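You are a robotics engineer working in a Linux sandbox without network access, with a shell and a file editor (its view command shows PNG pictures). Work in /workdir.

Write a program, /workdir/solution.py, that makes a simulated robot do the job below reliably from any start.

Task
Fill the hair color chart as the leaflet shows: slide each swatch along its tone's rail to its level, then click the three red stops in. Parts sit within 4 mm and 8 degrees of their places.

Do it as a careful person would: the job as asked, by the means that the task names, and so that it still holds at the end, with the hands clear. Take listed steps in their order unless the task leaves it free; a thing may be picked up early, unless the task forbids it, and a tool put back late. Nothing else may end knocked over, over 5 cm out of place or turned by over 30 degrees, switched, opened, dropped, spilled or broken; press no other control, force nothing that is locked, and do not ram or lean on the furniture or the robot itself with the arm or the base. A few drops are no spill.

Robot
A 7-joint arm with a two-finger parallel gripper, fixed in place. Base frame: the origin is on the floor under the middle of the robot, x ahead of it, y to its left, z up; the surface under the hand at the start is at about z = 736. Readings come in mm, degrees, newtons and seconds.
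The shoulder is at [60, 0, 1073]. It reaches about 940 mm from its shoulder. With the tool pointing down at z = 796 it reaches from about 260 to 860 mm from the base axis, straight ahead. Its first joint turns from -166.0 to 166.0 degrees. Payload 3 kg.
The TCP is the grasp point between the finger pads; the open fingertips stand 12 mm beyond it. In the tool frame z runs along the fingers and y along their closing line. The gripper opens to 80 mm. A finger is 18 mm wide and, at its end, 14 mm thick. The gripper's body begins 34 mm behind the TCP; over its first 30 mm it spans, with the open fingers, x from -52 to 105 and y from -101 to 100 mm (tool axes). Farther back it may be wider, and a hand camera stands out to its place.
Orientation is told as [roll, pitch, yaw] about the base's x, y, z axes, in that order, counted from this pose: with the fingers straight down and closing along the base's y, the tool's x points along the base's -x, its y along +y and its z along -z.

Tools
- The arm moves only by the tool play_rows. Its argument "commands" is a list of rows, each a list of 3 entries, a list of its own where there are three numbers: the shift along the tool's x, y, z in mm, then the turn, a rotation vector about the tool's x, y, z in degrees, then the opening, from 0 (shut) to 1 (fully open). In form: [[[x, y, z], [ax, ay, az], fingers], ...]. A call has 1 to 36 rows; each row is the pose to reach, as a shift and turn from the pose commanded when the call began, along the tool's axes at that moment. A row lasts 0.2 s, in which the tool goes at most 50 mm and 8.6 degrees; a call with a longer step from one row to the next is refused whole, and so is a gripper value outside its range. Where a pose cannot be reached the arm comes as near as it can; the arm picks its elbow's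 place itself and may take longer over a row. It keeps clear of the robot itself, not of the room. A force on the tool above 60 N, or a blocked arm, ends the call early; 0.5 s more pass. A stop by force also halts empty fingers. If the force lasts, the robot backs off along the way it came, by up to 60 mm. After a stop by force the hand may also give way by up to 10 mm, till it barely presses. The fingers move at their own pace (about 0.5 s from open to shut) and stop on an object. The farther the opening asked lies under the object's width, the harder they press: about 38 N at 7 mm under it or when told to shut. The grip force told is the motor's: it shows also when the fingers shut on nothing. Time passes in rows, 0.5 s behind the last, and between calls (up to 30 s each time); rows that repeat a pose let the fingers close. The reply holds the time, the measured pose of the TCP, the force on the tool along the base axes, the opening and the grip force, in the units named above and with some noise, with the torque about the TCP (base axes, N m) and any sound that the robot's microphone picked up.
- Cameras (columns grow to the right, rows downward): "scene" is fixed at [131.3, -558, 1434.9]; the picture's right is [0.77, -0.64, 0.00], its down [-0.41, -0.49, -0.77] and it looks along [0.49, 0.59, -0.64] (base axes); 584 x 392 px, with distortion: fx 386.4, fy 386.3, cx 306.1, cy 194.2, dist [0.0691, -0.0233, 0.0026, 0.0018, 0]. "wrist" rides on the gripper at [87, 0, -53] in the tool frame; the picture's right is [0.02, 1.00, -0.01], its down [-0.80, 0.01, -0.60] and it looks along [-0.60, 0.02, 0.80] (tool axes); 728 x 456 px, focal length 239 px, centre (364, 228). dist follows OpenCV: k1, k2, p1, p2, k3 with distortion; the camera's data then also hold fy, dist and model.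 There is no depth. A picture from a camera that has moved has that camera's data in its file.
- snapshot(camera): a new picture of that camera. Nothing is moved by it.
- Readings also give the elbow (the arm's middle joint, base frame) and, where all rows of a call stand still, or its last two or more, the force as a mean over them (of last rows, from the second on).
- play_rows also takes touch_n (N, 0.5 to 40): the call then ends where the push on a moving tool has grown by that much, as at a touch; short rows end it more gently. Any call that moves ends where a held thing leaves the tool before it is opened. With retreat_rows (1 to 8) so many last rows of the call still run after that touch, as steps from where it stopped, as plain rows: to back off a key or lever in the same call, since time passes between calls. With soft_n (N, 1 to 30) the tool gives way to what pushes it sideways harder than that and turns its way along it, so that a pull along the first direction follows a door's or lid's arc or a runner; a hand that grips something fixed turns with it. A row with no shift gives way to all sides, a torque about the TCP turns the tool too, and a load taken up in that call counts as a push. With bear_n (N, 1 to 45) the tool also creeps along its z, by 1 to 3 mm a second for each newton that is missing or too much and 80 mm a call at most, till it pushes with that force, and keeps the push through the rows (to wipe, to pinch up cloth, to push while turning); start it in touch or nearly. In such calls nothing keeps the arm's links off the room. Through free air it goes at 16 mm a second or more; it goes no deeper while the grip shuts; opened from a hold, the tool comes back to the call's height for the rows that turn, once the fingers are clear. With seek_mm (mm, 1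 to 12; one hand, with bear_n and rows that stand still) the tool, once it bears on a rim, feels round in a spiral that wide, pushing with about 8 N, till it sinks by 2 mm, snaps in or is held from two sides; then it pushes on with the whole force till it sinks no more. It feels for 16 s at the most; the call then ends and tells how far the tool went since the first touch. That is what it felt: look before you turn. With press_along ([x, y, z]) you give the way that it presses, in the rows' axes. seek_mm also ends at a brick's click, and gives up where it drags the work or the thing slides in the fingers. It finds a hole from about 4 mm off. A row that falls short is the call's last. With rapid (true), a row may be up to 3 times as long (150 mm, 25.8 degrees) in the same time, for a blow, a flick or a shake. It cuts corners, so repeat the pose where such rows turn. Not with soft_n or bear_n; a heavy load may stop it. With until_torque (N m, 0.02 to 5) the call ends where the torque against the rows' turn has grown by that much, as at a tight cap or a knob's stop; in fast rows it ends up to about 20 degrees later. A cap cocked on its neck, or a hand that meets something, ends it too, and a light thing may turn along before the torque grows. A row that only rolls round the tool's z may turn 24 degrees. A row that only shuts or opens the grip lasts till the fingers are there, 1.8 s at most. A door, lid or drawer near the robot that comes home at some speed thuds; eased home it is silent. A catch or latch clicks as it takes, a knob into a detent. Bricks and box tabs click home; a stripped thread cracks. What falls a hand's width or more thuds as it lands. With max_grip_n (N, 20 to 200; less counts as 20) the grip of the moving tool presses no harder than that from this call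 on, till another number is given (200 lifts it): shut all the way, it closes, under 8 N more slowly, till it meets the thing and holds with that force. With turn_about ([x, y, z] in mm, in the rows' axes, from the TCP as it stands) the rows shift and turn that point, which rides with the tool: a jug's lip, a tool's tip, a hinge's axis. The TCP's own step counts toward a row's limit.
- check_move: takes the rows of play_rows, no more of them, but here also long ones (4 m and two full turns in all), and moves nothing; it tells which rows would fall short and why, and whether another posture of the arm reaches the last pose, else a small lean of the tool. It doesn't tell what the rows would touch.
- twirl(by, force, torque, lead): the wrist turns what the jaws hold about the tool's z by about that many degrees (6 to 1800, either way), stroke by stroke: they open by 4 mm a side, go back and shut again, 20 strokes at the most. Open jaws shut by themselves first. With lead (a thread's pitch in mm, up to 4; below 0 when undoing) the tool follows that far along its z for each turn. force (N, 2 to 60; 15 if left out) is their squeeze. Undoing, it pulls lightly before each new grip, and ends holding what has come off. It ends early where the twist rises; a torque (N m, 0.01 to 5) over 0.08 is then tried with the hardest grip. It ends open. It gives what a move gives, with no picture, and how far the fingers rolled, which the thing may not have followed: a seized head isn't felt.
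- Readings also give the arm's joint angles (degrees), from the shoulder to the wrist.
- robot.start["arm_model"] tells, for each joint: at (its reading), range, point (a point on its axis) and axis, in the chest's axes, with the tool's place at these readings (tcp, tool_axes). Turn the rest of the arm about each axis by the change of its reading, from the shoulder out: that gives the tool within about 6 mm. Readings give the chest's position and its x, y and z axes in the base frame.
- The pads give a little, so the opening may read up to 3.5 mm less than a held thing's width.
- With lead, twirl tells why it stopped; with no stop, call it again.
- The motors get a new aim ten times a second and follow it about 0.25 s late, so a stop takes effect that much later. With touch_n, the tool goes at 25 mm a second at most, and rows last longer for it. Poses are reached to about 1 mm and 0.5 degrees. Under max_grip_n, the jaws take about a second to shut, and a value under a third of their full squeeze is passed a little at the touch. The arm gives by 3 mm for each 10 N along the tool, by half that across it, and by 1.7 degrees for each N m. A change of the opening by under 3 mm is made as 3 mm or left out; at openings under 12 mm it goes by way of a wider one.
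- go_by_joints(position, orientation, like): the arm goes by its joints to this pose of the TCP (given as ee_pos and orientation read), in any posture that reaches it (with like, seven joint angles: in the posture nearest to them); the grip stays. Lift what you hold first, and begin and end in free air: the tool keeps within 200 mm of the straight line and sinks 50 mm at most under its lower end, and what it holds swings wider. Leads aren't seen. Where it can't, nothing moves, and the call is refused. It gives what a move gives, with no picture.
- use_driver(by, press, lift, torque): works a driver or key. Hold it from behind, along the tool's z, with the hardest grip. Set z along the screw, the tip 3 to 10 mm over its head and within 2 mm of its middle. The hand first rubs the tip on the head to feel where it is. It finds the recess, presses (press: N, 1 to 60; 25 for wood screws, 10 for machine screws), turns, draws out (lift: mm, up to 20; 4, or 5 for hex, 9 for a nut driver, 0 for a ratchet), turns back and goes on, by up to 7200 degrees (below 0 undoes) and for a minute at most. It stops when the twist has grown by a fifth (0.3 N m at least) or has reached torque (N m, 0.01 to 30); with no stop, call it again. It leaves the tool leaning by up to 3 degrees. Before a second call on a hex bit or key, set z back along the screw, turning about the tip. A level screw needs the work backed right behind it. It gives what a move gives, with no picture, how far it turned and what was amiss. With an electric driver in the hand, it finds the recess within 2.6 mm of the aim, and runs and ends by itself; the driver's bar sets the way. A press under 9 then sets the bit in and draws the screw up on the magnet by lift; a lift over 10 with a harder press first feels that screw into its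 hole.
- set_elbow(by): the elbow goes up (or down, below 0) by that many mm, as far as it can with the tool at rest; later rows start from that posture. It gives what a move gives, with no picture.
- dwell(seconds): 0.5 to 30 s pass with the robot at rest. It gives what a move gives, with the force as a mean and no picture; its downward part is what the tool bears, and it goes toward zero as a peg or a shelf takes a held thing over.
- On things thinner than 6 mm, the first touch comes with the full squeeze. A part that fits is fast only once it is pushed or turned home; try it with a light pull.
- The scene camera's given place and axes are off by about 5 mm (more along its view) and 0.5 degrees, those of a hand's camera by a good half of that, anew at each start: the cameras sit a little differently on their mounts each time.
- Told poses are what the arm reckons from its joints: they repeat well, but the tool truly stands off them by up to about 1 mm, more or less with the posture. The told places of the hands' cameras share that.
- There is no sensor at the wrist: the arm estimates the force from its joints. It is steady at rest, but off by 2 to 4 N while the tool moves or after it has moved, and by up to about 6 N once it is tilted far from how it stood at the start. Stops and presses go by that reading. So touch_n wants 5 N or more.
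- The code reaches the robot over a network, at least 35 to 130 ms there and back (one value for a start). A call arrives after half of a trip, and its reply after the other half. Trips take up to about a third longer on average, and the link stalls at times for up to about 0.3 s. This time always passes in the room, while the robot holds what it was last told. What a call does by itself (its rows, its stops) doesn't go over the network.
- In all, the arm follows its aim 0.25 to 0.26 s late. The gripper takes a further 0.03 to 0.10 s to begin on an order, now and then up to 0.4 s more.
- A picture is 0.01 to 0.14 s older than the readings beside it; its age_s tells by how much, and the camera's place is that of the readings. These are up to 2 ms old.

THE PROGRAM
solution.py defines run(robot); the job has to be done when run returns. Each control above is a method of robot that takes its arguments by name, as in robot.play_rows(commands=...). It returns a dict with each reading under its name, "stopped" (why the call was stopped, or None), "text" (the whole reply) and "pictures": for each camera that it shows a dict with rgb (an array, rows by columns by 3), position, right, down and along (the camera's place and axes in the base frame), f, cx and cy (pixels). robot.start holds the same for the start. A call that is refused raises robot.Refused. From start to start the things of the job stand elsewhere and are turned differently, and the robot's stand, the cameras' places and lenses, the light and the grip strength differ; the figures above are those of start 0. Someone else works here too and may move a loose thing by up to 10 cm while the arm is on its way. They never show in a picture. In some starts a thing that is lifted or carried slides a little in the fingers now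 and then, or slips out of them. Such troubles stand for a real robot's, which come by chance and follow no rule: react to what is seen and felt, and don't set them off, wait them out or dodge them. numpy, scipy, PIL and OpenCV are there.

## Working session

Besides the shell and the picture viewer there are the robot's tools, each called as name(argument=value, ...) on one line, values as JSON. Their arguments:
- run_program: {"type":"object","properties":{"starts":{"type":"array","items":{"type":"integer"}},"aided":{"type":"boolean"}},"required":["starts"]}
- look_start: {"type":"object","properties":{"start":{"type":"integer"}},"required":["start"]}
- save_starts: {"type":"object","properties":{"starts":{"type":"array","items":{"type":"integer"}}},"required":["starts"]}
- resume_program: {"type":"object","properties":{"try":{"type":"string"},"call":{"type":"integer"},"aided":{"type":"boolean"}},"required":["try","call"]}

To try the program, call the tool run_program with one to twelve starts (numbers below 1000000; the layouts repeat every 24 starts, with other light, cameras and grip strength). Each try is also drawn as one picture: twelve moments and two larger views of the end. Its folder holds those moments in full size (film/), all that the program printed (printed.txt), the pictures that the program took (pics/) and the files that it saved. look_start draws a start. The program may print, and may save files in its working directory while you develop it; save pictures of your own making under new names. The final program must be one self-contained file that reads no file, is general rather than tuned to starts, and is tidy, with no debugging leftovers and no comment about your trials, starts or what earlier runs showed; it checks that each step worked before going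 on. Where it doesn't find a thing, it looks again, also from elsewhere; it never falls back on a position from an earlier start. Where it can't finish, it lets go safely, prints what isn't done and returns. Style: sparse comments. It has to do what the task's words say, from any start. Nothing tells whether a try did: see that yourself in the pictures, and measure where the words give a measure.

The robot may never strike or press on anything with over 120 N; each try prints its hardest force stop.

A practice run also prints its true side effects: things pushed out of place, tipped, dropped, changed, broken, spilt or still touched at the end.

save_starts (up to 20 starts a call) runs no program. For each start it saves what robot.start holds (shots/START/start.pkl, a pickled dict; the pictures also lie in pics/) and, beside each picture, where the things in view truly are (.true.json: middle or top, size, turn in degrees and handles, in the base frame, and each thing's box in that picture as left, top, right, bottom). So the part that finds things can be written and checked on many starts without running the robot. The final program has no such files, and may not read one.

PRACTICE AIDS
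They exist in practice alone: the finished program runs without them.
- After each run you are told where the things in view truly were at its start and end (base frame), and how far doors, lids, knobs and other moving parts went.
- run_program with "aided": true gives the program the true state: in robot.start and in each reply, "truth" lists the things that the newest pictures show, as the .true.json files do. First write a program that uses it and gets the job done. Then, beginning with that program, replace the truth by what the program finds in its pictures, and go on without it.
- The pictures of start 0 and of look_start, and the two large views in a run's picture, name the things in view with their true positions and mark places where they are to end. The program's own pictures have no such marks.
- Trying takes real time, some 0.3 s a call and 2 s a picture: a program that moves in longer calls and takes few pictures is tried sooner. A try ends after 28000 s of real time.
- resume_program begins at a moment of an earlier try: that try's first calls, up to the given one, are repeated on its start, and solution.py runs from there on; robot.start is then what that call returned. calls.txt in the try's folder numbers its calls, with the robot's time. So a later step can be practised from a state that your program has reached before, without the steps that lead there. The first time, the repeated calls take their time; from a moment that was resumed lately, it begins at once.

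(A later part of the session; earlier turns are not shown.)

```bash
cd /workdir && cat src/60_bench.py
```

```text
# Where the hand looks from: distance from the shoulder, and angles to either side of the board.
SURVEY_RINGS = ((770, (-42, -22, 0, 22, 42)), (590, (48, 24, 0, -24, -48)), (400, (-45, -15, 15, 45)))


class Bench:
    """What is known about the things on the table, and how the hand gets about and looks among them."""

    def __init__(self, arm):
        self.arm = arm
        self.loose, self.fitted = [], []
        self.lost = {kind: [] for kind in LABELS + [STOP]}
        self.board = self.scale = self.white = self.leaflet = None

    @property
    def table(self):
        return self.board.p[2] - BOARD_THICKNESS * self.scale

    @property
    def top(self):
        return self.table + PART_HEIGHT * self.scale

    def seat(self, x, tone):
        """The frame of a part that stands in a rail."""
        return self.board.nudged(np.array([x, RAIL_Y[tone], PART_HEIGHT]) * self.scale)

    def board_guesses(self):
        arm = self.arm
        scene = View(arm.robot.start["pictures"]["scene"])
        middle = scene.on_level(scene.centre, TABLE_GUESS + BOARD_THICKNESS)
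        yield spot_board(scene, middle, 420)[1].p
        for azimuth in (0, 25, 50, -25, 75):
            yield arm.polar(600, azimuth, middle[2])

    def measure_board(self):
        arm = self.arm
        for guess in self.board_guesses():
            arm.fly([arm.viewpoint(guess, arm.azimuth(guess), 290, 15)])
            views = [arm.look()]
            score, board, scale = spot_board(views[0], guess, 200)
            if score < 0.7:
                continue
            azimuth = arm.azimuth(board.p)
            for yaw, distance, pitch in ((0, 190, 35), (-70, 190, 5), (0, 210, -22), (70, 190, 5), (140, 200, 0)):
                while pitch > 0 and not arm.reaches(arm.viewpoint(board.p, azimuth + yaw, distance, pitch), 690):
                    pitch -= 3
                arm.fly([arm.viewpoint(board.p, azimuth + yaw, distance, pitch)])
                views.append(arm.look())
            with suppress(Trouble):
                arm.camera_fix, self.board, self.scale = calibrate(views, board, scale)
                self.white = paper_white(views[0].corrected(arm.camera_fix), self.board, self.scale)
                return
        raise Trouble("the chart's board is not found")

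    def measure_leaflet(self):
        arm, azimuth = self.arm, self.arm.azimuth(self.board.p)
        views = []
        for radius, spread in ((620, 14), (560, 8), (600, 22)):
            for side, height in ((spread, 170), (0, 290), (-spread, 170)):
                place = arm.polar(radius, azimuth + side, self.table + height)
                arm.fly([Frame(place, yawed(azimuth) @ turn([0, -25, 0]) @ FINGERS_DOWN)])
                views.append(arm.look())
            with suppress(Trouble):
                self.leaflet = find_leaflet(views, self.board, self.table)
                return
        raise Trouble("the leaflet's stand is not found")

    def board_distance(self, points, rim=7):
        box = np.array([[*np.negative(BOARD_HALF), -40], [*BOARD_HALF, rim]]) * self.scale
        return box_distance(self.board.local(points), box)

    def gap(self, points, ignored=None):
        """The least distance of the points from the things on the table."""
        gaps = [self.leaflet.distance(points).min()]
        low = points[points[:, 2] < self.top + 45]
        if len(low):
            gaps.append(self.board_distance(low).min())
            gaps += [part.distance(low, self.scale).min() for part in self.loose + self.fitted if part is not ignored]
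        return min(gaps)

    def admits(self, tool, opening, margin, ignored=None):
        """Whether the hand can be at this pose; the fingers need a quarter of the margin."""
        if not self.arm.reaches(tool):
            return False
        hand, fingers = tool(HAND_POINTS), tool(finger_points(round(opening)))
        return (hand[:, 2].min() > self.table + 5 and fingers[:, 2].min() > self.table + 1.5
                and self.gap(fingers, ignored) > margin / 4 and self.gap(hand) > margin)

    def way_to(self, goal):
        """A way over the things on the table that draws back from the leaflet if need be."""
        arm = self.arm
        ends = [pose.at_height(max(pose.p[2], self.top + 56)) for pose in (arm.aim, goal)]
        ways = []
        for back in (0, 60, 130, 220, 400):
            inner = [Frame(arm.polar(max(arm.radius(end.p) - back, min(arm.radius(end.p), 430)),
                                     arm.azimuth(end.p), end.p[2]), end.R) for end in ends]
            way = [ends[0], *(inner if back else []), ends[1]]
            poses = [pose for a, b in zip(way, way[1:]) for pose in arm.path(a, b, 20)]
            room = [min(self.leaflet.distance(pose(HAND_POINTS)).min(), 725 - arm.posture(pose)[0], 25)
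                    for pose in ends + poses]
            ways.append((min(room), way))
            if min(room) > min(room[:2]) - 1:
                break
        return max(ways, key=lambda way: way[0])[1] + [goal]

    def travel(self, goal):
        arm = self.arm
        if arm.opening and arm.is_twisted():
            azimuth = arm.azimuth(arm.aim.p)
            aloft = upright(arm.polar(420, azimuth, self.table + 280), azimuth)
            arm.fly(self.way_to(aloft))
            if norm(arm.tool.p - aloft.p) < 120:
                arm.untwist(aloft.p)
        return arm.fly(self.way_to(goal))

    def views_of(self, target, like, distance=125, slant=18, apart=25):
        """Pictures of a point from ever other sides, beginning with the hand turned as in `like`."""
        arm = self.arm
        arm.opening = arm.opening and 80
        yaw = heading(like.R[:, 1]) - 90
        poses = [arm.viewpoint(target, yaw + spin, distance, pitch, off_axis) for spin in range(0, 360, 30)
                 for pitch in (0, -20, 20, 40) for off_axis in (20, 0)]

        def sight(pose):
            return unit((pose @ arm.mount).p - target)

        def cost(pose):
            roll = abs(arm.posture(pose)[1] - arm.posture(like)[1])
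            return roll / 2 + norm(lean_of(pose)) + 2 * abs(angle(sight(pose), UP) - slant)

        used = []
        for pose in sorted(poses, key=cost):
            if (all(angle(sight(pose), other) > apart for other in used) and arm.reaches(pose, 705)
                    and self.admits(pose, 80, 15)):
                used.append(sight(pose))
                self.travel(pose)
                yield arm.look()

    def board_is_in_place(self, view):
        places, pixels = find_marks(view, self.board, self.scale, 4)
        misses = norm(view.project(self.board(places * self.scale)) - pixels)
        return len(misses) > 0 and np.median(misses) < 1.6

    def follow_board(self):
        """Finds the board anew, in case it was moved."""
        for view in itertools.islice(self.views_of(self.board.p, self.arm.aim, 220), 4):
            for search in (False, True):
                guess = spot_board(view, self.board.p, 130, [self.scale])[1] if search else self.board
                places, pixels = find_marks(view, guess, self.scale, 8)
                if len(places) < 4:
                    continue
                fit = least_squares(lambda x: (view.project(slid(guess, x)(places * self.scale)) - pixels).ravel(),
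                                    np.zeros(3), loss="soft_l1", f_scale=0.5)
                if np.median(abs(fit.fun)) > 1:
                    continue
                if search or max(abs(fit.x) * [1, 1, 3]) > 0.8:
                    moved = slid(guess, fit.x) @ self.board.inverse()
                    self.board = moved @ self.board
                    for part in self.fitted:
                        part.frame = moved @ part.frame
                return
        raise Trouble("the board is not found again")

    def on_table(self, points):
        points = points - UP * (points[..., 2:] - self.table)
        return (self.board_distance(points) > 3) & (self.leaflet.distance(points) > 3)

    def note(self, found):
        """Enters a part in the list of loose ones, in place of what was thought to be there."""
        def same(part):
            return (norm(part.frame.p - found.frame.p) < 18
                    or part.kind == found.kind != STOP and found.score > 0.89)

        self.loose = [part for part in self.loose if not same(part)] + [found]

    def take_stock(self, views):
        parts = [part for view in views
                 for part in spot_parts(view, self.top, self.scale, self.white, self.on_table)]
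        for part in sorted(parts, key=lambda part: part.score):
            self.note(part)

    def survey(self, spin=0, height=150):
        """Looks over the whole table."""
        arm, views = self.arm, []
        arm.opening = 80
        for radius, sides in SURVEY_RINGS:
            for azimuth in arm.azimuth(self.board.p) + np.array(sides):
                poses = (upright(arm.polar(radius - back, azimuth, self.table + height), azimuth + spin)
                         for back in range(0, 260, 20))
                for pose in itertools.islice((pose for pose in poses if self.admits(pose, 80, 25)), 1):
                    self.travel(pose)
                    views.append(arm.look())
        self.take_stock(views)

    def lose(self, part, *places):
        """Strikes a part off the list and remembers where to look for it."""
        if part in self.loose:
            self.loose.remove(part)
        self.lost[part.kind][:0] = places or [part.frame.p]

    def recognize(self, view, kind, guess):
        """The standing part near this frame, if there clearly is one."""
        if kind == STOP:
            part = fit_stop(view, redness(view, self.white), guess, self.scale)
            return part if part.score > (0.94 if self.on_table(guess.p) else 0.83) else None
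        part = read_swatch(view, guess, self.scale, slack=6)
        return part if part.score > 0.86 else None

    def examine(self, part, like):
        """Takes a close look at a standing part; gives what two pictures agree is there now."""
        sightings = []
        for view in itertools.islice(self.views_of(part.frame.p, like, apart=19), 5):
            found = self.recognize(view, part.kind, part.frame)
            for earlier in filter(None, sightings):
                if found and found.agrees(earlier, 2.5 if found.kind == STOP else 1.8):
                    if not self.on_table(found.frame.p) and not self.board_is_in_place(view):
                        self.follow_board()
                    self.loose.remove(part)
                    self.note(earlier)
                    return earlier
            sightings.append(found)
            if sightings == [None] * 3:
                break
        self.lose(part)
        return None

    def look_around(self, place):
        target = np.array([*place[:2], self.top])
        self.take_stock(itertools.islice(self.views_of(target, self.arm.aim, 210), 2))

    def find_fallen(self, kind, place):
        """Looks for a part in any posture; two sets of pictures have to agree on it."""
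        known = [part for part in self.loose + self.fitted if norm((part.frame.p - place)[:2]) < 170]

        def room(points):
            return np.min([points[:, 2] - self.table, self.board_distance(points, 0),
                           *(part.distance(points, self.scale) for part in known)], 0)

        fits = []
        for distance, slant, reach in ((165, 37, 85), (145, 30, 50), (155, 45, 50)):
            around = np.array([*place[:2], self.table])
            views = itertools.islice(self.views_of(around + 25 * UP, self.arm.aim, distance, slant, 36), 4)
            edges = [unexplained_edges(view, kind, self.scale, self.white, known) for view in views]
            part = fit_fallen(edges, kind, self.scale, around, reach, room)
            if not part or part.score < 0.2:
                return
            if any(part.agrees(other, 5) for other in fits):
                if part.stands:
                    height = self.top if abs(part.frame.p[2] - self.top) < 3 else part.frame.p[2]
                    part.frame = Frame(part.frame.p, yawed(part.frame.yaw)).at_height(height)
                self.loose.append(part)
                return
            fits.append(part)
            place = part.frame.p

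    def searches(self, kind):
        """Ever wider searches for a part, beginning where it was lost."""
        lost = self.lost[kind]
        for spin, height in ((0, 150), (60, 130), (-50, 170), (160, 130)):
            for place in lost[:3]:
                ways = [partial(self.look_around, place), partial(self.find_fallen, kind, place)]
                doubtful = sum(norm(place - other) < 8 for other in lost) > 1
                yield from reversed(ways) if doubtful else ways
            yield partial(self.survey, spin, height)
            for place, side in itertools.product(lost[:1], (0, 120, 240)):
                yield partial(self.find_fallen, kind, place + yawed(spin + side) @ [90, 0, 0])

    def is_bare(self, place):
        """Whether the table shows nothing but its grain around this place."""
        place = np.array([*place[:2], self.table])
        points = place + raster(55, 55, 1.0)
        near = norm(points - place) < 50
        for view in self.views_of(place, self.arm.aim, 160):
            seen = np.log(view.sample(view.rgb, points) + 20)
            shown = near & (cv2.erode(view.sample(view.clear, points), np.ones((15, 15))) > 0.99)
            if shown.sum() > 0.7 * near.sum():
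                return abs(blur(seen, 1.2) - blur(seen, 4))[shown].max() < 0.15
        return False
```

```bash
cd /workdir && cat src/70_job.py src/debug.py
```

```text
class Job:
    def __init__(self, robot):
        self.arm = Arm(robot)
        self.bench = Bench(self.arm)
        self.to_do = [(label, label[1]) for label in LABELS] + [(STOP, tone) for tone in TONES]
        self.pushes = dict.fromkeys(self.to_do, 0)
        self.held = self.grasp = None
        self.last_place = self.arm.aim.p

    def rail_grasps(self, kind, tone):
        """The grasps with which the hand gets along the rail."""
        bench = self.bench
        seats = [bench.seat(x, tone) for x in (POCKET_X, LEVEL_X.get(kind[0], POCKET_X))]
        room = [(min(bench.leaflet.distance((seat @ grasp.hold)(HAND_POINTS)).min() for seat in seats), grasp)
                for grasp in fitting_grasps(kind, bench.scale)
                if all(self.arm.reaches(seat @ grasp.hold) for seat in seats)]
        if not room:
            raise Trouble("the rail is out of reach")
        enough = min(15, max(gap for gap, _ in room) - 1)
        return [grasp for gap, grasp in room if gap > enough]

    def direct_grasp(self, part, tone):
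        """A grasp that takes the part from the table right into its rail."""
        if part.stands and abs(part.frame.p[2] - self.bench.top) < 1:
            for grasp, spin in itertools.product(self.rail_grasps(part.kind, tone), spins_of(part.kind)):
                frame = part.frame.nudged([0, 0, 0], [0, 0, spin])
                tool = frame @ grasp.hold
                if (self.arm.reaches(tool, 706) and self.bench.admits(tool, grasp.opening, 10, part)
                        and (self.arm.reaches(tool, 680) or self.arm.can_get_to(tool))):
                    part.frame = frame
                    return grasp
        return None

    def any_grasp(self, part):
        arm, bench = self.arm, self.bench
        grasps = (moving_grasps(part.kind, bench.scale) if part.stands
                  else righting_grasps(part, bench.scale, bench.table))
        options = [(grasp.cost + risk, grasp, stretch, margin) for grasp in grasps
                   for stretch, margin, risk in ((700, 14, 0), (708, 10, 40), (714, 8, 90), (714, 3, 160))]
        beyond = []
        for _, grasp, stretch, margin in sorted(options, key=lambda option: option[0]):
            tool = part.frame @ grasp.hold
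            if (arm.reaches(tool, stretch) and not any(np.allclose(tool.R, R) for R in beyond)
                    and bench.admits(tool, grasp.opening, margin, part)):
                if arm.can_get_to(tool):
                    return grasp
                beyond.append(tool.R)
        return None

    def find(self, kind, tone):
        """A part of this kind as it lies now; missing ones are looked for first."""
        bench = self.bench
        needed = sum(other == kind for other, _ in self.to_do)
        searches = bench.searches(kind)
        for part in [part for part in bench.loose if part.kind == kind and not part.stands]:
            bench.lose(part)
        while True:
            known = [part for part in bench.loose if part.kind == kind]
            if len(known) < needed:
                search = next(searches, None)
                if not search:
                    return None
                search()
                continue
            part = min(known, key=lambda part: norm(part.frame.p - self.last_place))
            if part.stands:
                grasp = self.direct_grasp(part, tone)
                part = bench.examine(part, part.frame @ grasp.hold if grasp else self.arm.aim)
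            if part and part.kind == kind:
                self.last_place = part.frame.p
                return part

    def grips(self):
        return self.held is not None and 0.4 * self.grasp.width < self.arm.width < self.grasp.width + 2.5

    def check_grip(self):
        if not self.grips():
            raise Trouble("the fingers don't hold it")
        self.last_place = self.arm.tool.p

    def take(self, part, grasp):
        arm, bench = self.arm, self.bench
        tool = part.frame @ grasp.hold
        above = tool.at_height(part.frame(surface(boxes_of(part.kind, bench.scale), 99))[:, 2].max() + 22)
        arm.opening = grasp.opening
        bench.travel(above)
        self.held, self.grasp = part, grasp
        bench.loose.remove(part)
        if not arm.fly([above]):
            raise Trouble("the arm doesn't reach it")
        if not arm.feel(tool, 8, 4) and arm.tool.p[2] > tool.p[2] + 2.5:
            raise Trouble("the fingers meet something on the way down")
        arm.grip(0)
        self.check_grip()

    def lift(self):
        self.arm.move(self.arm.aim.shifted(self.grasp.lift * UP), 15)
        self.check_grip()

    def let_go(self, frame=None):
        """Opens and lifts the hand; the part is expected at the frame, or else looked for anew."""
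        arm, part, grasp = self.arm, self.held, self.grasp
        self.held = self.grasp = None
        if frame:
            self.bench.loose.append(Part(part.kind, frame))
        else:
            self.bench.lose(part, arm.passed, *[self.last_place] * int(norm(self.last_place - arm.passed) > 40))
        self.last_place = arm.passed
        arm.grip(arm.opening or max(grasp.width, arm.width) + 9)
        arm.move(arm.aim.shifted(grasp.lift * UP), 15)

    def is_easy(self, frame, grasp):
        tool = frame @ grasp.hold
        tools = [Frame(tool.p, yawed(spin) @ tool.R) for spin in (-15, 15)]
        return (angle(tool.R[:, 2], tool.p - self.arm.shoulder) > 45
                and all(self.arm.reaches(tool, 690) and self.bench.admits(tool, grasp.opening, 15) for tool in tools))

    def free_place(self, part, grasp, wanted):
        """Where a part can be put down and taken with a wanted grasp: its frames as let go and at rest."""
        arm, bench = self.arm, self.bench
        body = surface(boxes_of(part.kind, bench.scale), 8)

        def laid(frame, down):
            R = turn(shortest_turn(frame.R @ down, -UP)) @ frame.R
            return Frame(UP * (bench.table - (body @ R[2]).min()), R)

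        landing = laid(part.frame, grasp.landing)
        rest = laid(landing, grasp.rest)
        if grasp.rest != DOWN:
            wanted = righting_grasps(Part(part.kind, rest), bench.scale, bench.table)[:3]
        spots = [arm.polar(radius, arm.azimuth(bench.board.p) + side, 0)
                 for radius in range(420, 741, 40) for side in range(-48, 49, 4)]
        for spot in sorted(spots, key=lambda spot: norm(spot - part.frame.p)):
            if bench.gap(spot[None] + bench.top * UP) < 45:
                continue
            for spin in sorted(range(-180, 180, 20), key=abs):
                first, last = [Frame(spot, yawed(spin)) @ frame for frame in (landing, rest)]
                if (bench.gap(last(body)) > 35 and self.is_easy(first, grasp)
                        and any(self.is_easy(last, other) for other in wanted) and arm.can_get_to(first @ grasp.hold)):
                    if bench.is_bare(last(body).mean(0)):
                        return first, last
                    break
        raise Trouble("there is no room to put it down")

    def put_down(self, frame):
        """Lowers the held part to this frame; True if it meets the ground."""
        arm = self.arm
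        tool = frame @ self.grasp.hold
        self.bench.travel(tool.shifted(self.grasp.lift * UP))
        arm.fly([tool.shifted(18 * UP)])
        self.check_grip()
        return not arm.feel(tool.shifted(-8 * UP), 6, 2)

    def move_aside(self, part, grasp, wanted):
        landing, rest = self.free_place(part, grasp, wanted)
        self.take(part, grasp)
        self.lift()
        if not self.put_down(landing):
            raise Trouble("there is no table under it")
        self.let_go(rest if part.stands else None)

    def clear_around(self, part):
        bench = self.bench
        for other in sorted(bench.loose, key=lambda other: norm(other.frame.p - part.frame.p))[1:]:
            if other.stands and other in bench.loose and norm(other.frame.p - part.frame.p) < 130:
                other = bench.examine(other, self.arm.aim)
                grasp = other and self.any_grasp(other)
                if grasp:
                    return self.move_aside(other, grasp, [grasp])
        raise Trouble("the hand can't get at it")

    def lower_into_pocket(self, tone):
        arm, bench = self.arm, self.bench
        bench.travel((bench.seat(POCKET_X, tone) @ self.grasp.hold).at_height(bench.top + 56))
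        self.check_grip()
        if not bench.board_is_in_place(arm.look()):
            bench.follow_board()
        home = bench.seat(POCKET_X, tone) @ self.grasp.hold
        arm.sounds.clear()
        bench.travel(home.shifted(30 * UP))
        arm.fly([home.shifted(29 * UP)])
        arm.feel(arm.aim.at_height(home.p[2] + 11), 8)
        centred = arm.aim
        for x, y in [(0, 0), *itertools.product((0, -1.3, 1.3), (0, -1, 1))]:
            if x or y:
                raised = arm.aim.at_height(arm.tool.p[2] + 4)
                arm.play([raised] + [centred.shifted(bench.board.R @ [x, y, 0]).at_height(raised.p[2])] * 2)
            self.check_grip()
            arm.feel(arm.aim.at_height(home.p[2] - 5), 6, 2)
            if arm.tool.p[2] < home.p[2] + 2.8 or self.snapped():
                return self.check_grip()
        raise Blocked("it doesn't go into the pocket")

    def slide(self, seat):
        arm, along = self.arm, seat.R[:, 0]
        arm.move(arm.aim.at_height(arm.tool.p[2] + 0.3))
        end = (seat.shifted(-1.5 * along) @ self.grasp.hold).at_height(arm.aim.p[2])
        length = (arm.aim.p - end.p) @ along
        stages = [(arm.aim.shifted(-8 * along), 1.5), (end.shifted(5 * along), 5)] if length > 15 else []
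        for goal, step in stages + [(end, 1.5)]:
            if not arm.feel(goal, 8, step):
                break
        arm.move(Frame(arm.tool.p, arm.aim.R))
        return seat.shifted(along * ((arm.tool.p - seat.p) @ along))

    def snapped(self):
        return "snap" in " ".join(self.arm.sounds)

    def press(self):
        arm = self.arm
        rest = arm.force
        while not self.snapped() and arm.force[2] < 50 and arm.tool.p[2] - arm.aim.p[2] < 32:
            sideways = (arm.force - rest) * [1, 1, 0]
            if not arm.move(arm.aim.shifted(sideways / 6 - 2.5 * UP)):
                break
        arm.move(Frame(arm.tool.p, arm.aim.R), 5)

    def push_home(self, tone):
        """Slides a swatch to its level or presses a stop in; True if that was heard to snap."""
        kind = self.held.kind
        seat = self.bench.seat(LEVEL_X.get(kind[0], POCKET_X), tone)
        self.pushes[kind, tone] += 1
        if kind == STOP:
            self.press()
        else:
            seat = self.slide(seat)
        self.let_go(seat)
        return kind == STOP and self.snapped()

    def place_in_rail(self, part, tone):
        """How far along the rail a part stands, if it stands in it."""
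        seat = self.bench.seat(0, tone)
        x, y, z = seat.local(part.frame.p) / self.bench.scale
        square = min(abs(wrap(part.frame.yaw + spin - seat.yaw)) for spin in spins_of(part.kind)) < 7
        lowest = POCKET_X - 3 if part.kind == STOP else LEVEL_X["3"] - 6
        return x if part.stands and square and abs(y) < 4 and abs(z) < 3.3 and lowest < x < POCKET_X + 3 else None

    def is_home(self, part, tone):
        x = self.place_in_rail(part, tone)
        if x is None:
            return False
        pushed_again = self.pushes[part.kind, tone] > 1
        if part.kind == STOP:
            return pushed_again
        return -2.8 < x - LEVEL_X[part.kind[0]] < (2.8 if pushed_again else 1.5)

    def advance(self, part, tone):
        """Takes a part one step nearer to its place; True if it is sure to be there."""
        wanted = self.rail_grasps(part.kind, tone)
        x = self.place_in_rail(part, tone)
        if x is not None:
            part.frame = self.bench.seat(x, tone)
            self.arm.sounds.clear()
            self.take(part, wanted[0])
            return self.push_home(tone)
        grasp = self.direct_grasp(part, tone)
        if grasp:
            self.take(part, grasp)
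            self.lift()
            self.lower_into_pocket(tone)
            return self.push_home(tone)
        grasp = self.any_grasp(part)
        return self.move_aside(part, grasp, wanted) if grasp else self.clear_around(part)

    def recover(self):
        """Frees the hand: what it still holds goes back to where it was taken from."""
        if self.grips() and not self.arm.opening:
            with suppress(Trouble):
                self.put_down(self.held.frame)
                self.let_go(self.held.frame)
        if self.held:
            self.let_go()

    def fit(self, kind, tone):
        bench = self.bench
        reason = "it doesn't get to its place"
        for _ in range(20):
            try:
                part = self.find(kind, tone)
                if not part:
                    reason = "it is not found"
                    break
                if self.is_home(part, tone) or self.advance(part, tone):
                    bench.fitted.append(bench.loose.pop())
                    self.to_do.remove((kind, tone))
                    return
            except Trouble as trouble:
                reason = str(trouble)
                self.recover()
                if kind == STOP and isinstance(trouble, Blocked):
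                    self.refit(LEVELS[-1] + tone)
        raise Trouble(reason)

    def refit(self, label):
        """Makes sure that a swatch is still in its place."""
        part = next(part for part in self.bench.fitted if part.kind == label)
        self.bench.fitted.remove(part)
        self.bench.loose.append(part)
        self.to_do.insert(0, (label, label[1]))
        self.fit(*self.to_do[0])

    def work(self):
        self.bench.measure_board()
        self.bench.measure_leaflet()
        self.bench.survey()
        while self.to_do:
            self.fit(*self.to_do[0])

    def withdraw(self):
        arm = self.arm
        self.recover()
        raised = arm.aim.at_height(max(arm.aim.p[2], TABLE_GUESS + 120))
        azimuth = arm.azimuth(raised.p)
        arm.fly([raised, Frame(arm.polar(420, azimuth, TABLE_GUESS + 240), raised.R)])


def run(robot):
    job = Job(robot)
    try:
        job.work()
    except (Trouble, robot.Refused) as trouble:
        names = [f"the stop of rail {tone}" if kind == STOP else f"swatch {kind}" for kind, tone in job.to_do]
        print(f"Not fitted: {', '.join(names)}. Gave up at {names[0]}: {trouble}.")
    else:
        print("The chart is filled and its three stops are in.")
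    with suppress(Trouble, robot.Refused):
        job.withdraw()


# ---- development only
import time as _time, pickle as _pickle, traceback as _tb
np.set_printoptions(precision=1, suppress=True, linewidth=200)
_LOG = []
_calls = [0]
_T0, _LIMIT = [_time.time()], [1800]
def _short(x):
    if isinstance(x, Part): return f"<{x.kind} {x.frame.p} {x.frame.yaw:.0f} s={x.score:.2f} up={x.frame.R[2].round(2).tolist()}>"
    if isinstance(x, Frame): return f"F{x.p}y{x.yaw:.0f}"
    if isinstance(x, Grasp): return f"G({x.hold.p} yaw{heading(x.hold.R[:,1])-90:.0f} lean{norm(lean_of(x.hold)):.0f} w{x.width:.0f} o{x.opening:.0f} c{x.cost:.0f} land{np.round(x.landing,2).tolist() if x.landing!=DOWN else ''} rest{x.rest if x.landing!=DOWN else ''})"
    if isinstance(x, (list, tuple)): return "[" + ",".join(_short(y) for y in x[:4]) + "]"
    if isinstance(x, float): return f"{x:.2f}"
    if isinstance(x, View): return "view"
    return str(x)[:80]
def _log(*a):
    _LOG.append(f"{_calls[0]:4d} " + " ".join(str(x) for x in a))
def _trace(cls, *names):
    for name in names:
        if not hasattr(cls, name): continue
        def make(f, name=name):
            def g(self, *a, **k):
                _log(">", name, *[_short(x) for x in a])
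                try: r = f(self, *a, **k)
                except Trouble as e:
                    _log("!", name, e); raise
                if r is not None: _log("<", name, _short(r))
                return r
            return g
        setattr(cls, name, make(getattr(cls, name)))
_trace(Bench, *"measure_board measure_leaflet board_is_in_place follow_board survey recognize examine look_around is_bare find_fallen".split())
_trace(Arm, 'untwist')
_trace(Job, *[n for n in vars(Job) if not n.startswith('_') and n not in "rail_grasps check_grip grips is_easy work direct_grasp is_home snapped place_in_rail".split() and callable(vars(Job)[n])])
_ff = fit_fallen
def fit_fallen(*a):
    r = _ff(*a); _log('  fit_fallen', len(a[0]), _short(r)); return r
class _Robot:
    def __init__(s, r): s.r = r; s.start = r.start; s.Refused = r.Refused; s.truths = {0: r.start.get('truth')}; s.widths = {}; s.w = 80
    def __getattr__(s, name):
        def f(**k):
            if _time.time() - _T0[0] > _LIMIT[0]: raise RuntimeError('watchdog')
            r = getattr(s.r, name)(**k); _calls[0] += 1
            if name == 'snapshot':
                s.truths[_calls[0]] = r.get('truth'); s.widths[_calls[0]] = s.w; _log("   snap", k['camera'])
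            elif name == 'check_move': _log('   check', r['text'][:90].replace('\n', ' '))
            elif 'ee_pos' in r:
                s.w = r['gripper_width']
                c = k.get('commands', [[[0, 0, 0]]])
                _log("  ", name[:4], len(c), np.array(c[-1][0]), k.get('touch_n', ''), "->", r['ee_pos'], r['orientation'], "F", r['ft_force'], "w", r['gripper_width'], r.get('heard') or '', (r['stopped'] or '')[:60], 't', r['time'], 'q', [round(x) for x in r['joint angles']])
            return r
        return f
_run, _init, _jobs = run, Job.__init__, []
def _init2(self, robot): _init(self, robot); _jobs.append(self)
Job.__init__ = _init2
def run(robot):
    r = _Robot(robot); t0 = _time.time()
    try: _run(r)
    except Exception: print(_tb.format_exc()[-500:])
    finally:
        open('log.txt', 'w').write("\n".join(_LOG) + "\n")
        b = _jobs[0].bench; a = _jobs[0].arm
        _pickle.dump(dict(truths=r.truths, widths=r.widths, fix=a.camera_fix, mount=(a.mount.p, a.mount.R), board=(b.board.p, b.board.R), scale=b.scale, white=b.white,
                          leaflet=(b.leaflet.frame.p, b.leaflet.frame.R, b.leaflet.half_width, b.leaflet.slope)), open('state.pkl', 'wb'))
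        print('calls', _calls[0], 'real', round(_time.time() - t0), 'troubles', [l.strip().replace('! advance ','') for l in _LOG if ' ! advance' in l or ' ! find' in l], {k: sum(f'> {k}' in l for l in _LOG) for k in 'advance move_aside survey look_around find_fallen follow_board clear_around untwist'.split() if any(f'> {k}' in l for l in _LOG)})
        if r.start.get('truth'):
            T = robot.snapshot(camera='scene')['truth']; B = Frame(np.array(T[0]['centre']), b.board.R); out = []
            for t in T[1:]:
                if 'swatch' in t['name'] or 'stop' in t['name']:
                    q = B.local(np.array(t['centre'])); sw = 'swatch' in t['name']
                    d = min((q - np.array([x, y - 21.5 * sw, 13]) * b.scale for x in (LEVEL_X.values() if sw else [POCKET_X]) for y in RAIL_Y.values()), key=norm)
                    out.append(f"{d[0]:.0f}" + ('' if norm(d[1:]) < 2.2 else f"({d[1]:.0f},{d[2]:.0f})"))
            print('dx', ' '.join(out))
```

run_program(starts=[235,231,234,222,236,233,216,217])

```text
start 235: the program ran to its end; ended at 720 s after 490 calls; force stops 0; side effects: none; picture: runs/022_start235/film.png
truly, at the start (base frame, mm): color chart board middle [661.0, 38.0, 753.0], turned -82.0 degrees; hair swatch middle [407.0, -79.0, 754.0], turned -6.0 degrees; hair swatch middle [471.0, 116.0, 754.0], turned 140.0 degrees; hair swatch middle [461.0, 237.0, 754.0], turned 153.0 degrees; hair swatch middle [752.0, -226.0, 754.0], turned 156.0 degrees; hair swatch middle [782.0, 261.0, 754.0], turned 3.0 degrees; hair swatch middle [532.0, -450.0, 754.0], turned -16.0 degrees; hair swatch middle [634.0, -162.0, 754.0], turned 95.0 degrees; hair swatch middle [654.0, -328.0, 754.0], turned 169.0 degrees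; hair swatch middle [568.0, 276.0, 754.0], turned -135.0 degrees; hair swatch middle [847.0, 347.0, 754.0], turned -65.0 degrees; hair swatch middle [660.0, 239.0, 754.0], turned 62.0 degrees; hair swatch middle [409.0, -366.0, 754.0], turned 26.0 degrees; rail stop middle [499.0, -305.0, 754.0], turned 23.0 degrees; rail stop middle [570.0, 425.0, 754.0], turned 35.0 degrees; rail stop middle [535.0, -135.0, 754.0], turned -64.0 degrees
truly, at the end (base frame, mm): color chart board middle [661.0, 40.0, 753.0], turned -83.0 degrees; hair swatch middle [717.0, 99.0, 766.0], turned -83.0 degrees; hair swatch middle [645.0, 89.0, 766.0], turned -83.0 degrees; hair swatch middle [574.0, 80.0, 766.0], turned -83.0 degrees; hair swatch middle [721.0, 67.0, 766.0], turned -83.0 degrees; hair swatch middle [649.0, 58.0, 766.0], turned -83.0 degrees; hair swatch middle [578.0, 48.0, 766.0], turned -83.0 degrees; hair swatch middle [725.0, 36.0, 766.0], turned -83.0 degrees; hair swatch middle [653.0, 26.0, 766.0], turned -83.0 degrees; hair swatch middle [581.0, 17.0, 766.0], turned -83.0 degrees; hair swatch middle [729.0, 4.0, 766.0], turned -83.0 degrees; hair swatch middle [658.0, -5.0, 766.0], turned -83.0 degrees; hair swatch middle [586.0, -15.0, 766.0], turned -83.0 degrees; rail stop middle [683.0, -35.0, 766.0], turned 97.0 degrees; rail stop middle [611.0, -44.0, 766.0], turned -83.0 degrees; rail stop middle [754.0, -26.0, 766.0], turned 97.0 degrees
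The chart is filled and its three stops are in.
calls 490 real 796 troubles [] {'advance': 17, 'move_aside': 1, 'survey': 1, 'look_around': 1, 'follow_board': 3, 'untwist': 1}

start 231: the program ran to its end; ended at 896 s after 585 calls; force stops 0; side effects: none; picture: runs/022_start231/film.png
truly, at the start (base frame, mm): color chart board middle [644.0, 196.0, 752.0], turned -82.0 degrees; hair swatch middle [727.0, 437.0, 753.0], turned 9.0 degrees; hair swatch middle [607.0, 358.0, 753.0], turned 74.0 degrees; hair swatch middle [522.0, -170.0, 753.0], turned 27.0 degrees; hair swatch middle [618.0, 560.0, 753.0], turned 147.0 degrees; hair swatch middle [345.0, 524.0, 753.0], turned 64.0 degrees; hair swatch middle [382.0, 418.0, 753.0], turned 10.0 degrees; hair swatch middle [762.0, -151.0, 753.0], turned 81.0 degrees; hair swatch middle [589.0, 17.0, 753.0], turned 8.0 degrees; hair swatch middle [558.0, 410.0, 753.0], turned -24.0 degrees; hair swatch middle [590.0, -71.0, 753.0], turned 92.0 degrees; hair swatch middle [631.0, -305.0, 753.0], turned -23.0 degrees; hair swatch middle [861.0, -113.0, 753.0], turned -5.0 degrees; rail stop middle [423.0, 81.0, 753.0], turned 77.0 degrees; rail stop middle [452.0, 550.0, 753.0], turned 161.0 degrees; rail stop middle [715.0, -39.0, 753.0], turned -7.0 degrees
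truly, at the end (base frame, mm): color chart board middle [644.0, 196.0, 752.0], turned -82.0 degrees; hair swatch middle [696.0, 253.0, 764.0], turned -82.0 degrees; hair swatch middle [628.0, 244.0, 764.0], turned -82.0 degrees; hair swatch middle [559.0, 234.0, 764.0], turned -82.0 degrees; hair swatch middle [701.0, 223.0, 764.0], turned -82.0 degrees; hair swatch middle [633.0, 214.0, 764.0], turned -82.0 degrees; hair swatch middle [564.0, 204.0, 764.0], turned -82.0 degrees; hair swatch middle [705.0, 193.0, 764.0], turned -82.0 degrees; hair swatch middle [637.0, 184.0, 764.0], turned -82.0 degrees; hair swatch middle [568.0, 174.0, 764.0], turned -82.0 degrees; hair swatch middle [709.0, 164.0, 764.0], turned -83.0 degrees; hair swatch middle [641.0, 154.0, 764.0], turned -82.0 degrees; hair swatch middle [573.0, 144.0, 764.0], turned -82.0 degrees; rail stop middle [734.0, 135.0, 764.0], turned 98.0 degrees; rail stop middle [597.0, 116.0, 764.0], turned 98.0 degrees; rail stop middle [666.0, 125.0, 764.0], turned 98.0 degrees
The chart is filled and its three stops are in.
calls 585 real 935 troubles ['180 the arm was stopped on its way', "315 the fingers don't hold it"] {'advance': 21, 'move_aside': 4, 'survey': 1, 'look_around': 4, 'find_fallen': 2, 'follow_board': 4}

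start 234: the program ran to its end; ended at 819 s after 540 calls; force stops 0; side effects: none; picture: runs/022_start234/film.png
truly, at the start (base frame, mm): color chart board middle [633.0, -33.0, 744.0], turned 3.0 degrees; hair swatch middle [357.0, -282.0, 745.0], turned -68.0 degrees; hair swatch middle [679.0, 250.0, 745.0], turned 128.0 degrees; hair swatch middle [658.0, -271.0, 745.0], turned -111.0 degrees; hair swatch middle [473.0, -242.0, 745.0], turned -4.0 degrees; hair swatch middle [630.0, 173.0, 745.0], turned 95.0 degrees; hair swatch middle [599.0, -355.0, 745.0], turned 5.0 degrees; hair swatch middle [753.0, -334.0, 745.0], turned -11.0 degrees; hair swatch middle [400.0, 403.0, 745.0], turned -83.0 degrees; hair swatch middle [442.0, 30.0, 745.0], turned -38.0 degrees; hair swatch middle [485.0, 273.0, 745.0], turned -86.0 degrees; hair swatch middle [671.0, 426.0, 745.0], turned 97.0 degrees; hair swatch middle [368.0, -143.0, 745.0], turned 177.0 degrees; rail stop middle [719.0, -228.0, 745.0], turned -163.0 degrees; rail stop middle [538.0, 241.0, 745.0], turned 34.0 degrees; rail stop middle [453.0, -131.0, 745.0], turned -86.0 degrees
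truly, at the end (base frame, mm): color chart board middle [632.0, -33.0, 744.0], turned 3.0 degrees; hair swatch middle [579.0, 25.0, 756.0], turned 3.0 degrees; hair swatch middle [583.0, -44.0, 756.0], turned 3.0 degrees; hair swatch middle [586.0, -115.0, 756.0], turned 3.0 degrees; hair swatch middle [610.0, 27.0, 756.0], turned 3.0 degrees; hair swatch middle [614.0, -44.0, 756.0], turned 3.0 degrees; hair swatch middle [617.0, -114.0, 756.0], turned 3.0 degrees; hair swatch middle [641.0, 29.0, 756.0], turned 3.0 degrees; hair swatch middle [644.0, -42.0, 756.0], turned 3.0 degrees; hair swatch middle [648.0, -112.0, 756.0], turned 3.0 degrees; hair swatch middle [672.0, 29.0, 756.0], turned 2.0 degrees; hair swatch middle [675.0, -40.0, 756.0], turned 2.0 degrees; hair swatch middle [679.0, -110.0, 756.0], turned 2.0 degrees; rail stop middle [703.0, 52.0, 756.0], turned 3.0 degrees; rail stop middle [706.0, -18.0, 756.0], turned 3.0 degrees; rail stop middle [710.0, -88.0, 756.0], turned -177.0 degrees
The chart is filled and its three stops are in.
calls 540 real 897 troubles ["183 it doesn't go into the pocket", "225 the fingers don't hold it", "292 it doesn't go into the pocket"] {'advance': 18, 'survey': 1, 'look_around': 1, 'follow_board': 7}

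start 222: the program ran to its end; ended at 782 s after 505 calls; force stops 0; side effects: none; picture: runs/022_start222/film.png
truly, at the start (base frame, mm): color chart board middle [644.0, 54.0, 744.0], turned -76.0 degrees; hair swatch middle [628.0, -321.0, 745.0], turned -24.0 degrees; hair swatch middle [638.0, 380.0, 745.0], turned 40.0 degrees; hair swatch middle [396.0, 310.0, 745.0], turned -151.0 degrees; hair swatch middle [839.0, 284.0, 745.0], turned 14.0 degrees; hair swatch middle [516.0, 460.0, 745.0], turned -122.0 degrees; hair swatch middle [512.0, -327.0, 745.0], turned 128.0 degrees; hair swatch middle [720.0, 254.0, 745.0], turned -90.0 degrees; hair swatch middle [714.0, 332.0, 745.0], turned -104.0 degrees; hair swatch middle [470.0, 171.0, 745.0], turned -164.0 degrees; hair swatch middle [444.0, -107.0, 745.0], turned -157.0 degrees; hair swatch middle [686.0, -226.0, 745.0], turned -138.0 degrees; hair swatch middle [421.0, 1.0, 745.0], turned -12.0 degrees; rail stop middle [353.0, -137.0, 745.0], turned -120.0 degrees; rail stop middle [615.0, 203.0, 745.0], turned 133.0 degrees; rail stop middle [743.0, -134.0, 745.0], turned 32.0 degrees
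truly, at the end (base frame, mm): color chart board middle [644.0, 54.0, 744.0], turned -76.0 degrees; hair swatch middle [691.0, 118.0, 756.0], turned -76.0 degrees; hair swatch middle [622.0, 100.0, 756.0], turned -76.0 degrees; hair swatch middle [555.0, 83.0, 756.0], turned -76.0 degrees; hair swatch middle [698.0, 88.0, 756.0], turned -76.0 degrees; hair swatch middle [630.0, 71.0, 756.0], turned -76.0 degrees; hair swatch middle [563.0, 53.0, 756.0], turned -76.0 degrees; hair swatch middle [706.0, 59.0, 756.0], turned -76.0 degrees; hair swatch middle [638.0, 41.0, 756.0], turned -76.0 degrees; hair swatch middle [571.0, 24.0, 756.0], turned -76.0 degrees; hair swatch middle [714.0, 29.0, 756.0], turned -76.0 degrees; hair swatch middle [646.0, 11.0, 756.0], turned -76.0 degrees; hair swatch middle [578.0, -6.0, 756.0], turned -76.0 degrees; rail stop middle [606.0, -32.0, 756.0], turned 104.0 degrees; rail stop middle [674.0, -15.0, 756.0], turned -76.0 degrees; rail stop middle [742.0, 3.0, 756.0], turned 104.0 degrees
The chart is filled and its three stops are in.
calls 505 real 826 troubles [] {'advance': 17, 'move_aside': 2, 'survey': 1, 'follow_board': 2, 'untwist': 1}

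start 236: the program ran to its end; ended at 823 s after 517 calls; force stops 0; side effects: none; picture: runs/022_start236/film.png
truly, at the start (base frame, mm): color chart board middle [646.0, 83.0, 747.0], turned 97.0 degrees; hair swatch middle [515.0, -172.0, 748.0], turned -33.0 degrees; hair swatch middle [628.0, -180.0, 748.0], turned 25.0 degrees; hair swatch middle [532.0, 267.0, 748.0], turned -79.0 degrees; hair swatch middle [343.0, 320.0, 748.0], turned -139.0 degrees; hair swatch middle [451.0, -291.0, 748.0], turned -122.0 degrees; hair swatch middle [454.0, 415.0, 748.0], turned -68.0 degrees; hair swatch middle [629.0, 438.0, 748.0], turned -97.0 degrees; hair swatch middle [419.0, 85.0, 748.0], turned 153.0 degrees; hair swatch middle [762.0, 431.0, 748.0], turned 154.0 degrees; hair swatch middle [712.0, 336.0, 748.0], turned -60.0 degrees; hair swatch middle [479.0, -410.0, 748.0], turned -129.0 degrees; hair swatch middle [723.0, -143.0, 748.0], turned -25.0 degrees; rail stop middle [461.0, -98.0, 748.0], turned 36.0 degrees; rail stop middle [724.0, 250.0, 748.0], turned 137.0 degrees; rail stop middle [855.0, -261.0, 748.0], turned 91.0 degrees
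truly, at the end (base frame, mm): color chart board middle [646.0, 83.0, 747.0], turned 97.0 degrees; hair swatch middle [588.0, 23.0, 760.0], turned 97.0 degrees; hair swatch middle [662.0, 32.0, 760.0], turned 97.0 degrees; hair swatch middle [736.0, 41.0, 760.0], turned 97.0 degrees; hair swatch middle [583.0, 55.0, 760.0], turned 97.0 degrees; hair swatch middle [657.0, 64.0, 760.0], turned 97.0 degrees; hair swatch middle [732.0, 73.0, 760.0], turned 97.0 degrees; hair swatch middle [579.0, 88.0, 760.0], turned 97.0 degrees; hair swatch middle [653.0, 97.0, 760.0], turned 97.0 degrees; hair swatch middle [728.0, 106.0, 760.0], turned 97.0 degrees; hair swatch middle [576.0, 120.0, 760.0], turned 96.0 degrees; hair swatch middle [649.0, 129.0, 760.0], turned 97.0 degrees; hair swatch middle [725.0, 139.0, 760.0], turned 97.0 degrees; rail stop middle [624.0, 161.0, 760.0], turned -83.0 degrees; rail stop middle [549.0, 152.0, 760.0], turned 97.0 degrees; rail stop middle [698.0, 170.0, 760.0], turned 97.0 degrees
The chart is filled and its three stops are in.
calls 517 real 863 troubles ['370 the arm was stopped on its way'] {'advance': 19, 'move_aside': 3, 'survey': 1, 'look_around': 2, 'follow_board': 4, 'untwist': 1}

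start 233: the program ran to its end; ended at 781 s after 510 calls; force stops 0; side effects: none; picture: runs/022_start233/film.png
truly, at the start (base frame, mm): color chart board middle [475.0, 529.0, 750.0], turned -59.0 degrees; hair swatch middle [410.0, 719.0, 750.0], turned -173.0 degrees; hair swatch middle [619.0, 387.0, 750.0], turned -45.0 degrees; hair swatch middle [490.0, 252.0, 750.0], turned -41.0 degrees; hair swatch middle [535.0, 147.0, 750.0], turned 170.0 degrees; hair swatch middle [271.0, 815.0, 750.0], turned 32.0 degrees; hair swatch middle [364.0, 285.0, 750.0], turned 113.0 degrees; hair swatch middle [793.0, 246.0, 750.0], turned -80.0 degrees; hair swatch middle [90.0, 719.0, 750.0], turned -110.0 degrees; hair swatch middle [742.0, 113.0, 750.0], turned -94.0 degrees; hair swatch middle [265.0, 651.0, 750.0], turned 17.0 degrees; hair swatch middle [744.0, 349.0, 750.0], turned 146.0 degrees; hair swatch middle [411.0, 814.0, 750.0], turned -146.0 degrees; rail stop middle [569.0, 254.0, 750.0], turned 131.0 degrees; rail stop middle [196.0, 586.0, 750.0], turned -18.0 degrees; rail stop middle [624.0, 312.0, 750.0], turned 169.0 degrees
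truly, at the end (base frame, mm): color chart board middle [475.0, 530.0, 750.0], turned -60.0 degrees; hair swatch middle [502.0, 604.0, 762.0], turned -60.0 degrees; hair swatch middle [442.0, 569.0, 762.0], turned -60.0 degrees; hair swatch middle [381.0, 533.0, 762.0], turned -60.0 degrees; hair swatch middle [517.0, 577.0, 762.0], turned -60.0 degrees; hair swatch middle [457.0, 542.0, 762.0], turned -60.0 degrees; hair swatch middle [397.0, 506.0, 762.0], turned -60.0 degrees; hair swatch middle [533.0, 551.0, 762.0], turned -60.0 degrees; hair swatch middle [472.0, 515.0, 762.0], turned -60.0 degrees; hair swatch middle [412.0, 480.0, 762.0], turned -60.0 degrees; hair swatch middle [549.0, 525.0, 762.0], turned -60.0 degrees; hair swatch middle [488.0, 489.0, 762.0], turned -60.0 degrees; hair swatch middle [428.0, 453.0, 762.0], turned -60.0 degrees; rail stop middle [522.0, 472.0, 762.0], turned -60.0 degrees; rail stop middle [462.0, 436.0, 762.0], turned -60.0 degrees; rail stop middle [583.0, 507.0, 762.0], turned 120.0 degrees
The chart is filled and its three stops are in.
calls 510 real 829 troubles [] {'advance': 19, 'move_aside': 4, 'survey': 1, 'follow_board': 3}

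start 216: the program ran to its end; ended at 682 s after 466 calls; force stops 0; side effects: none; picture: runs/022_start216/film.png
truly, at the start (base frame, mm): color chart board middle [647.0, 99.0, 748.0], turned -99.0 degrees; hair swatch middle [718.0, -132.0, 749.0], turned -159.0 degrees; hair swatch middle [447.0, 210.0, 749.0], turned 36.0 degrees; hair swatch middle [830.0, 370.0, 749.0], turned 163.0 degrees; hair swatch middle [666.0, 353.0, 749.0], turned -40.0 degrees; hair swatch middle [372.0, -146.0, 749.0], turned -124.0 degrees; hair swatch middle [816.0, -233.0, 749.0], turned 115.0 degrees; hair swatch middle [589.0, -238.0, 749.0], turned -116.0 degrees; hair swatch middle [491.0, -112.0, 749.0], turned 36.0 degrees; hair swatch middle [744.0, 257.0, 749.0], turned 177.0 degrees; hair swatch middle [532.0, 479.0, 749.0], turned 171.0 degrees; hair swatch middle [538.0, 368.0, 749.0], turned -84.0 degrees; hair swatch middle [692.0, 477.0, 749.0], turned -80.0 degrees; rail stop middle [507.0, -366.0, 749.0], turned 83.0 degrees; rail stop middle [536.0, 281.0, 749.0], turned 82.0 degrees; rail stop middle [602.0, -55.0, 749.0], turned 0.0 degrees
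truly, at the end (base frame, mm): color chart board middle [646.0, 99.0, 748.0], turned -99.0 degrees; hair swatch middle [718.0, 141.0, 761.0], turned -99.0 degrees; hair swatch middle [645.0, 152.0, 761.0], turned -99.0 degrees; hair swatch middle [573.0, 163.0, 761.0], turned -99.0 degrees; hair swatch middle [713.0, 109.0, 761.0], turned -99.0 degrees; hair swatch middle [640.0, 120.0, 761.0], turned -99.0 degrees; hair swatch middle [568.0, 131.0, 761.0], turned -99.0 degrees; hair swatch middle [708.0, 77.0, 761.0], turned -99.0 degrees; hair swatch middle [636.0, 88.0, 761.0], turned -99.0 degrees; hair swatch middle [563.0, 99.0, 761.0], turned -99.0 degrees; hair swatch middle [702.0, 46.0, 761.0], turned -99.0 degrees; hair swatch middle [630.0, 57.0, 761.0], turned -99.0 degrees; hair swatch middle [558.0, 68.0, 761.0], turned -99.0 degrees; rail stop middle [575.0, 31.0, 761.0], turned -99.0 degrees; rail stop middle [647.0, 20.0, 761.0], turned 81.0 degrees; rail stop middle [719.0, 9.0, 761.0], turned -99.0 degrees
The chart is filled and its three stops are in.
calls 466 real 736 troubles [] {'advance': 17, 'move_aside': 2, 'survey': 1, 'follow_board': 4}

start 217: the program ran to its end; ended at 913 s after 581 calls; force stops 0; side effects: none; picture: runs/022_start217/film.png
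truly, at the start (base frame, mm): color chart board middle [649.0, 161.0, 749.0], turned -99.0 degrees; hair swatch middle [636.0, 382.0, 750.0], turned 112.0 degrees; hair swatch middle [580.0, -139.0, 750.0], turned 38.0 degrees; hair swatch middle [535.0, -205.0, 750.0], turned 90.0 degrees; hair swatch middle [512.0, 427.0, 750.0], turned -30.0 degrees; hair swatch middle [364.0, 476.0, 750.0], turned -25.0 degrees; hair swatch middle [574.0, 545.0, 750.0], turned 104.0 degrees; hair swatch middle [476.0, -139.0, 750.0], turned 26.0 degrees; hair swatch middle [455.0, 223.0, 750.0], turned -131.0 degrees; hair swatch middle [655.0, -47.0, 750.0], turned 29.0 degrees; hair swatch middle [426.0, 36.0, 750.0], turned 32.0 degrees; hair swatch middle [727.0, 366.0, 750.0], turned 166.0 degrees; hair swatch middle [386.0, -90.0, 750.0], turned -92.0 degrees; rail stop middle [764.0, -98.0, 750.0], turned 94.0 degrees; rail stop middle [781.0, 500.0, 750.0], turned 161.0 degrees; rail stop middle [658.0, -331.0, 750.0], turned -133.0 degrees
truly, at the end (base frame, mm): color chart board middle [649.0, 161.0, 749.0], turned -99.0 degrees; hair swatch middle [722.0, 203.0, 763.0], turned -100.0 degrees; hair swatch middle [648.0, 216.0, 763.0], turned -100.0 degrees; hair swatch middle [574.0, 228.0, 763.0], turned -100.0 degrees; hair swatch middle [717.0, 171.0, 763.0], turned -100.0 degrees; hair swatch middle [642.0, 183.0, 763.0], turned -100.0 degrees; hair swatch middle [568.0, 196.0, 763.0], turned -100.0 degrees; hair swatch middle [712.0, 138.0, 763.0], turned -100.0 degrees; hair swatch middle [637.0, 151.0, 763.0], turned -100.0 degrees; hair swatch middle [563.0, 163.0, 763.0], turned -100.0 degrees; hair swatch middle [706.0, 106.0, 763.0], turned -100.0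 degrees; hair swatch middle [632.0, 118.0, 763.0], turned -100.0 degrees; hair swatch middle [557.0, 131.0, 763.0], turned -100.0 degrees; rail stop middle [573.0, 93.0, 763.0], turned -99.0 degrees; rail stop middle [648.0, 81.0, 763.0], turned 80.0 degrees; rail stop middle [722.0, 68.0, 763.0], turned 80.0 degrees
The chart is filled and its three stops are in.
calls 581 real 939 troubles ["184 the fingers don't hold it", '468 the arm was stopped on its way'] {'advance': 22, 'move_aside': 6, 'survey': 1, 'look_around': 3, 'find_fallen': 1, 'follow_board': 3, 'untwist': 3}
```

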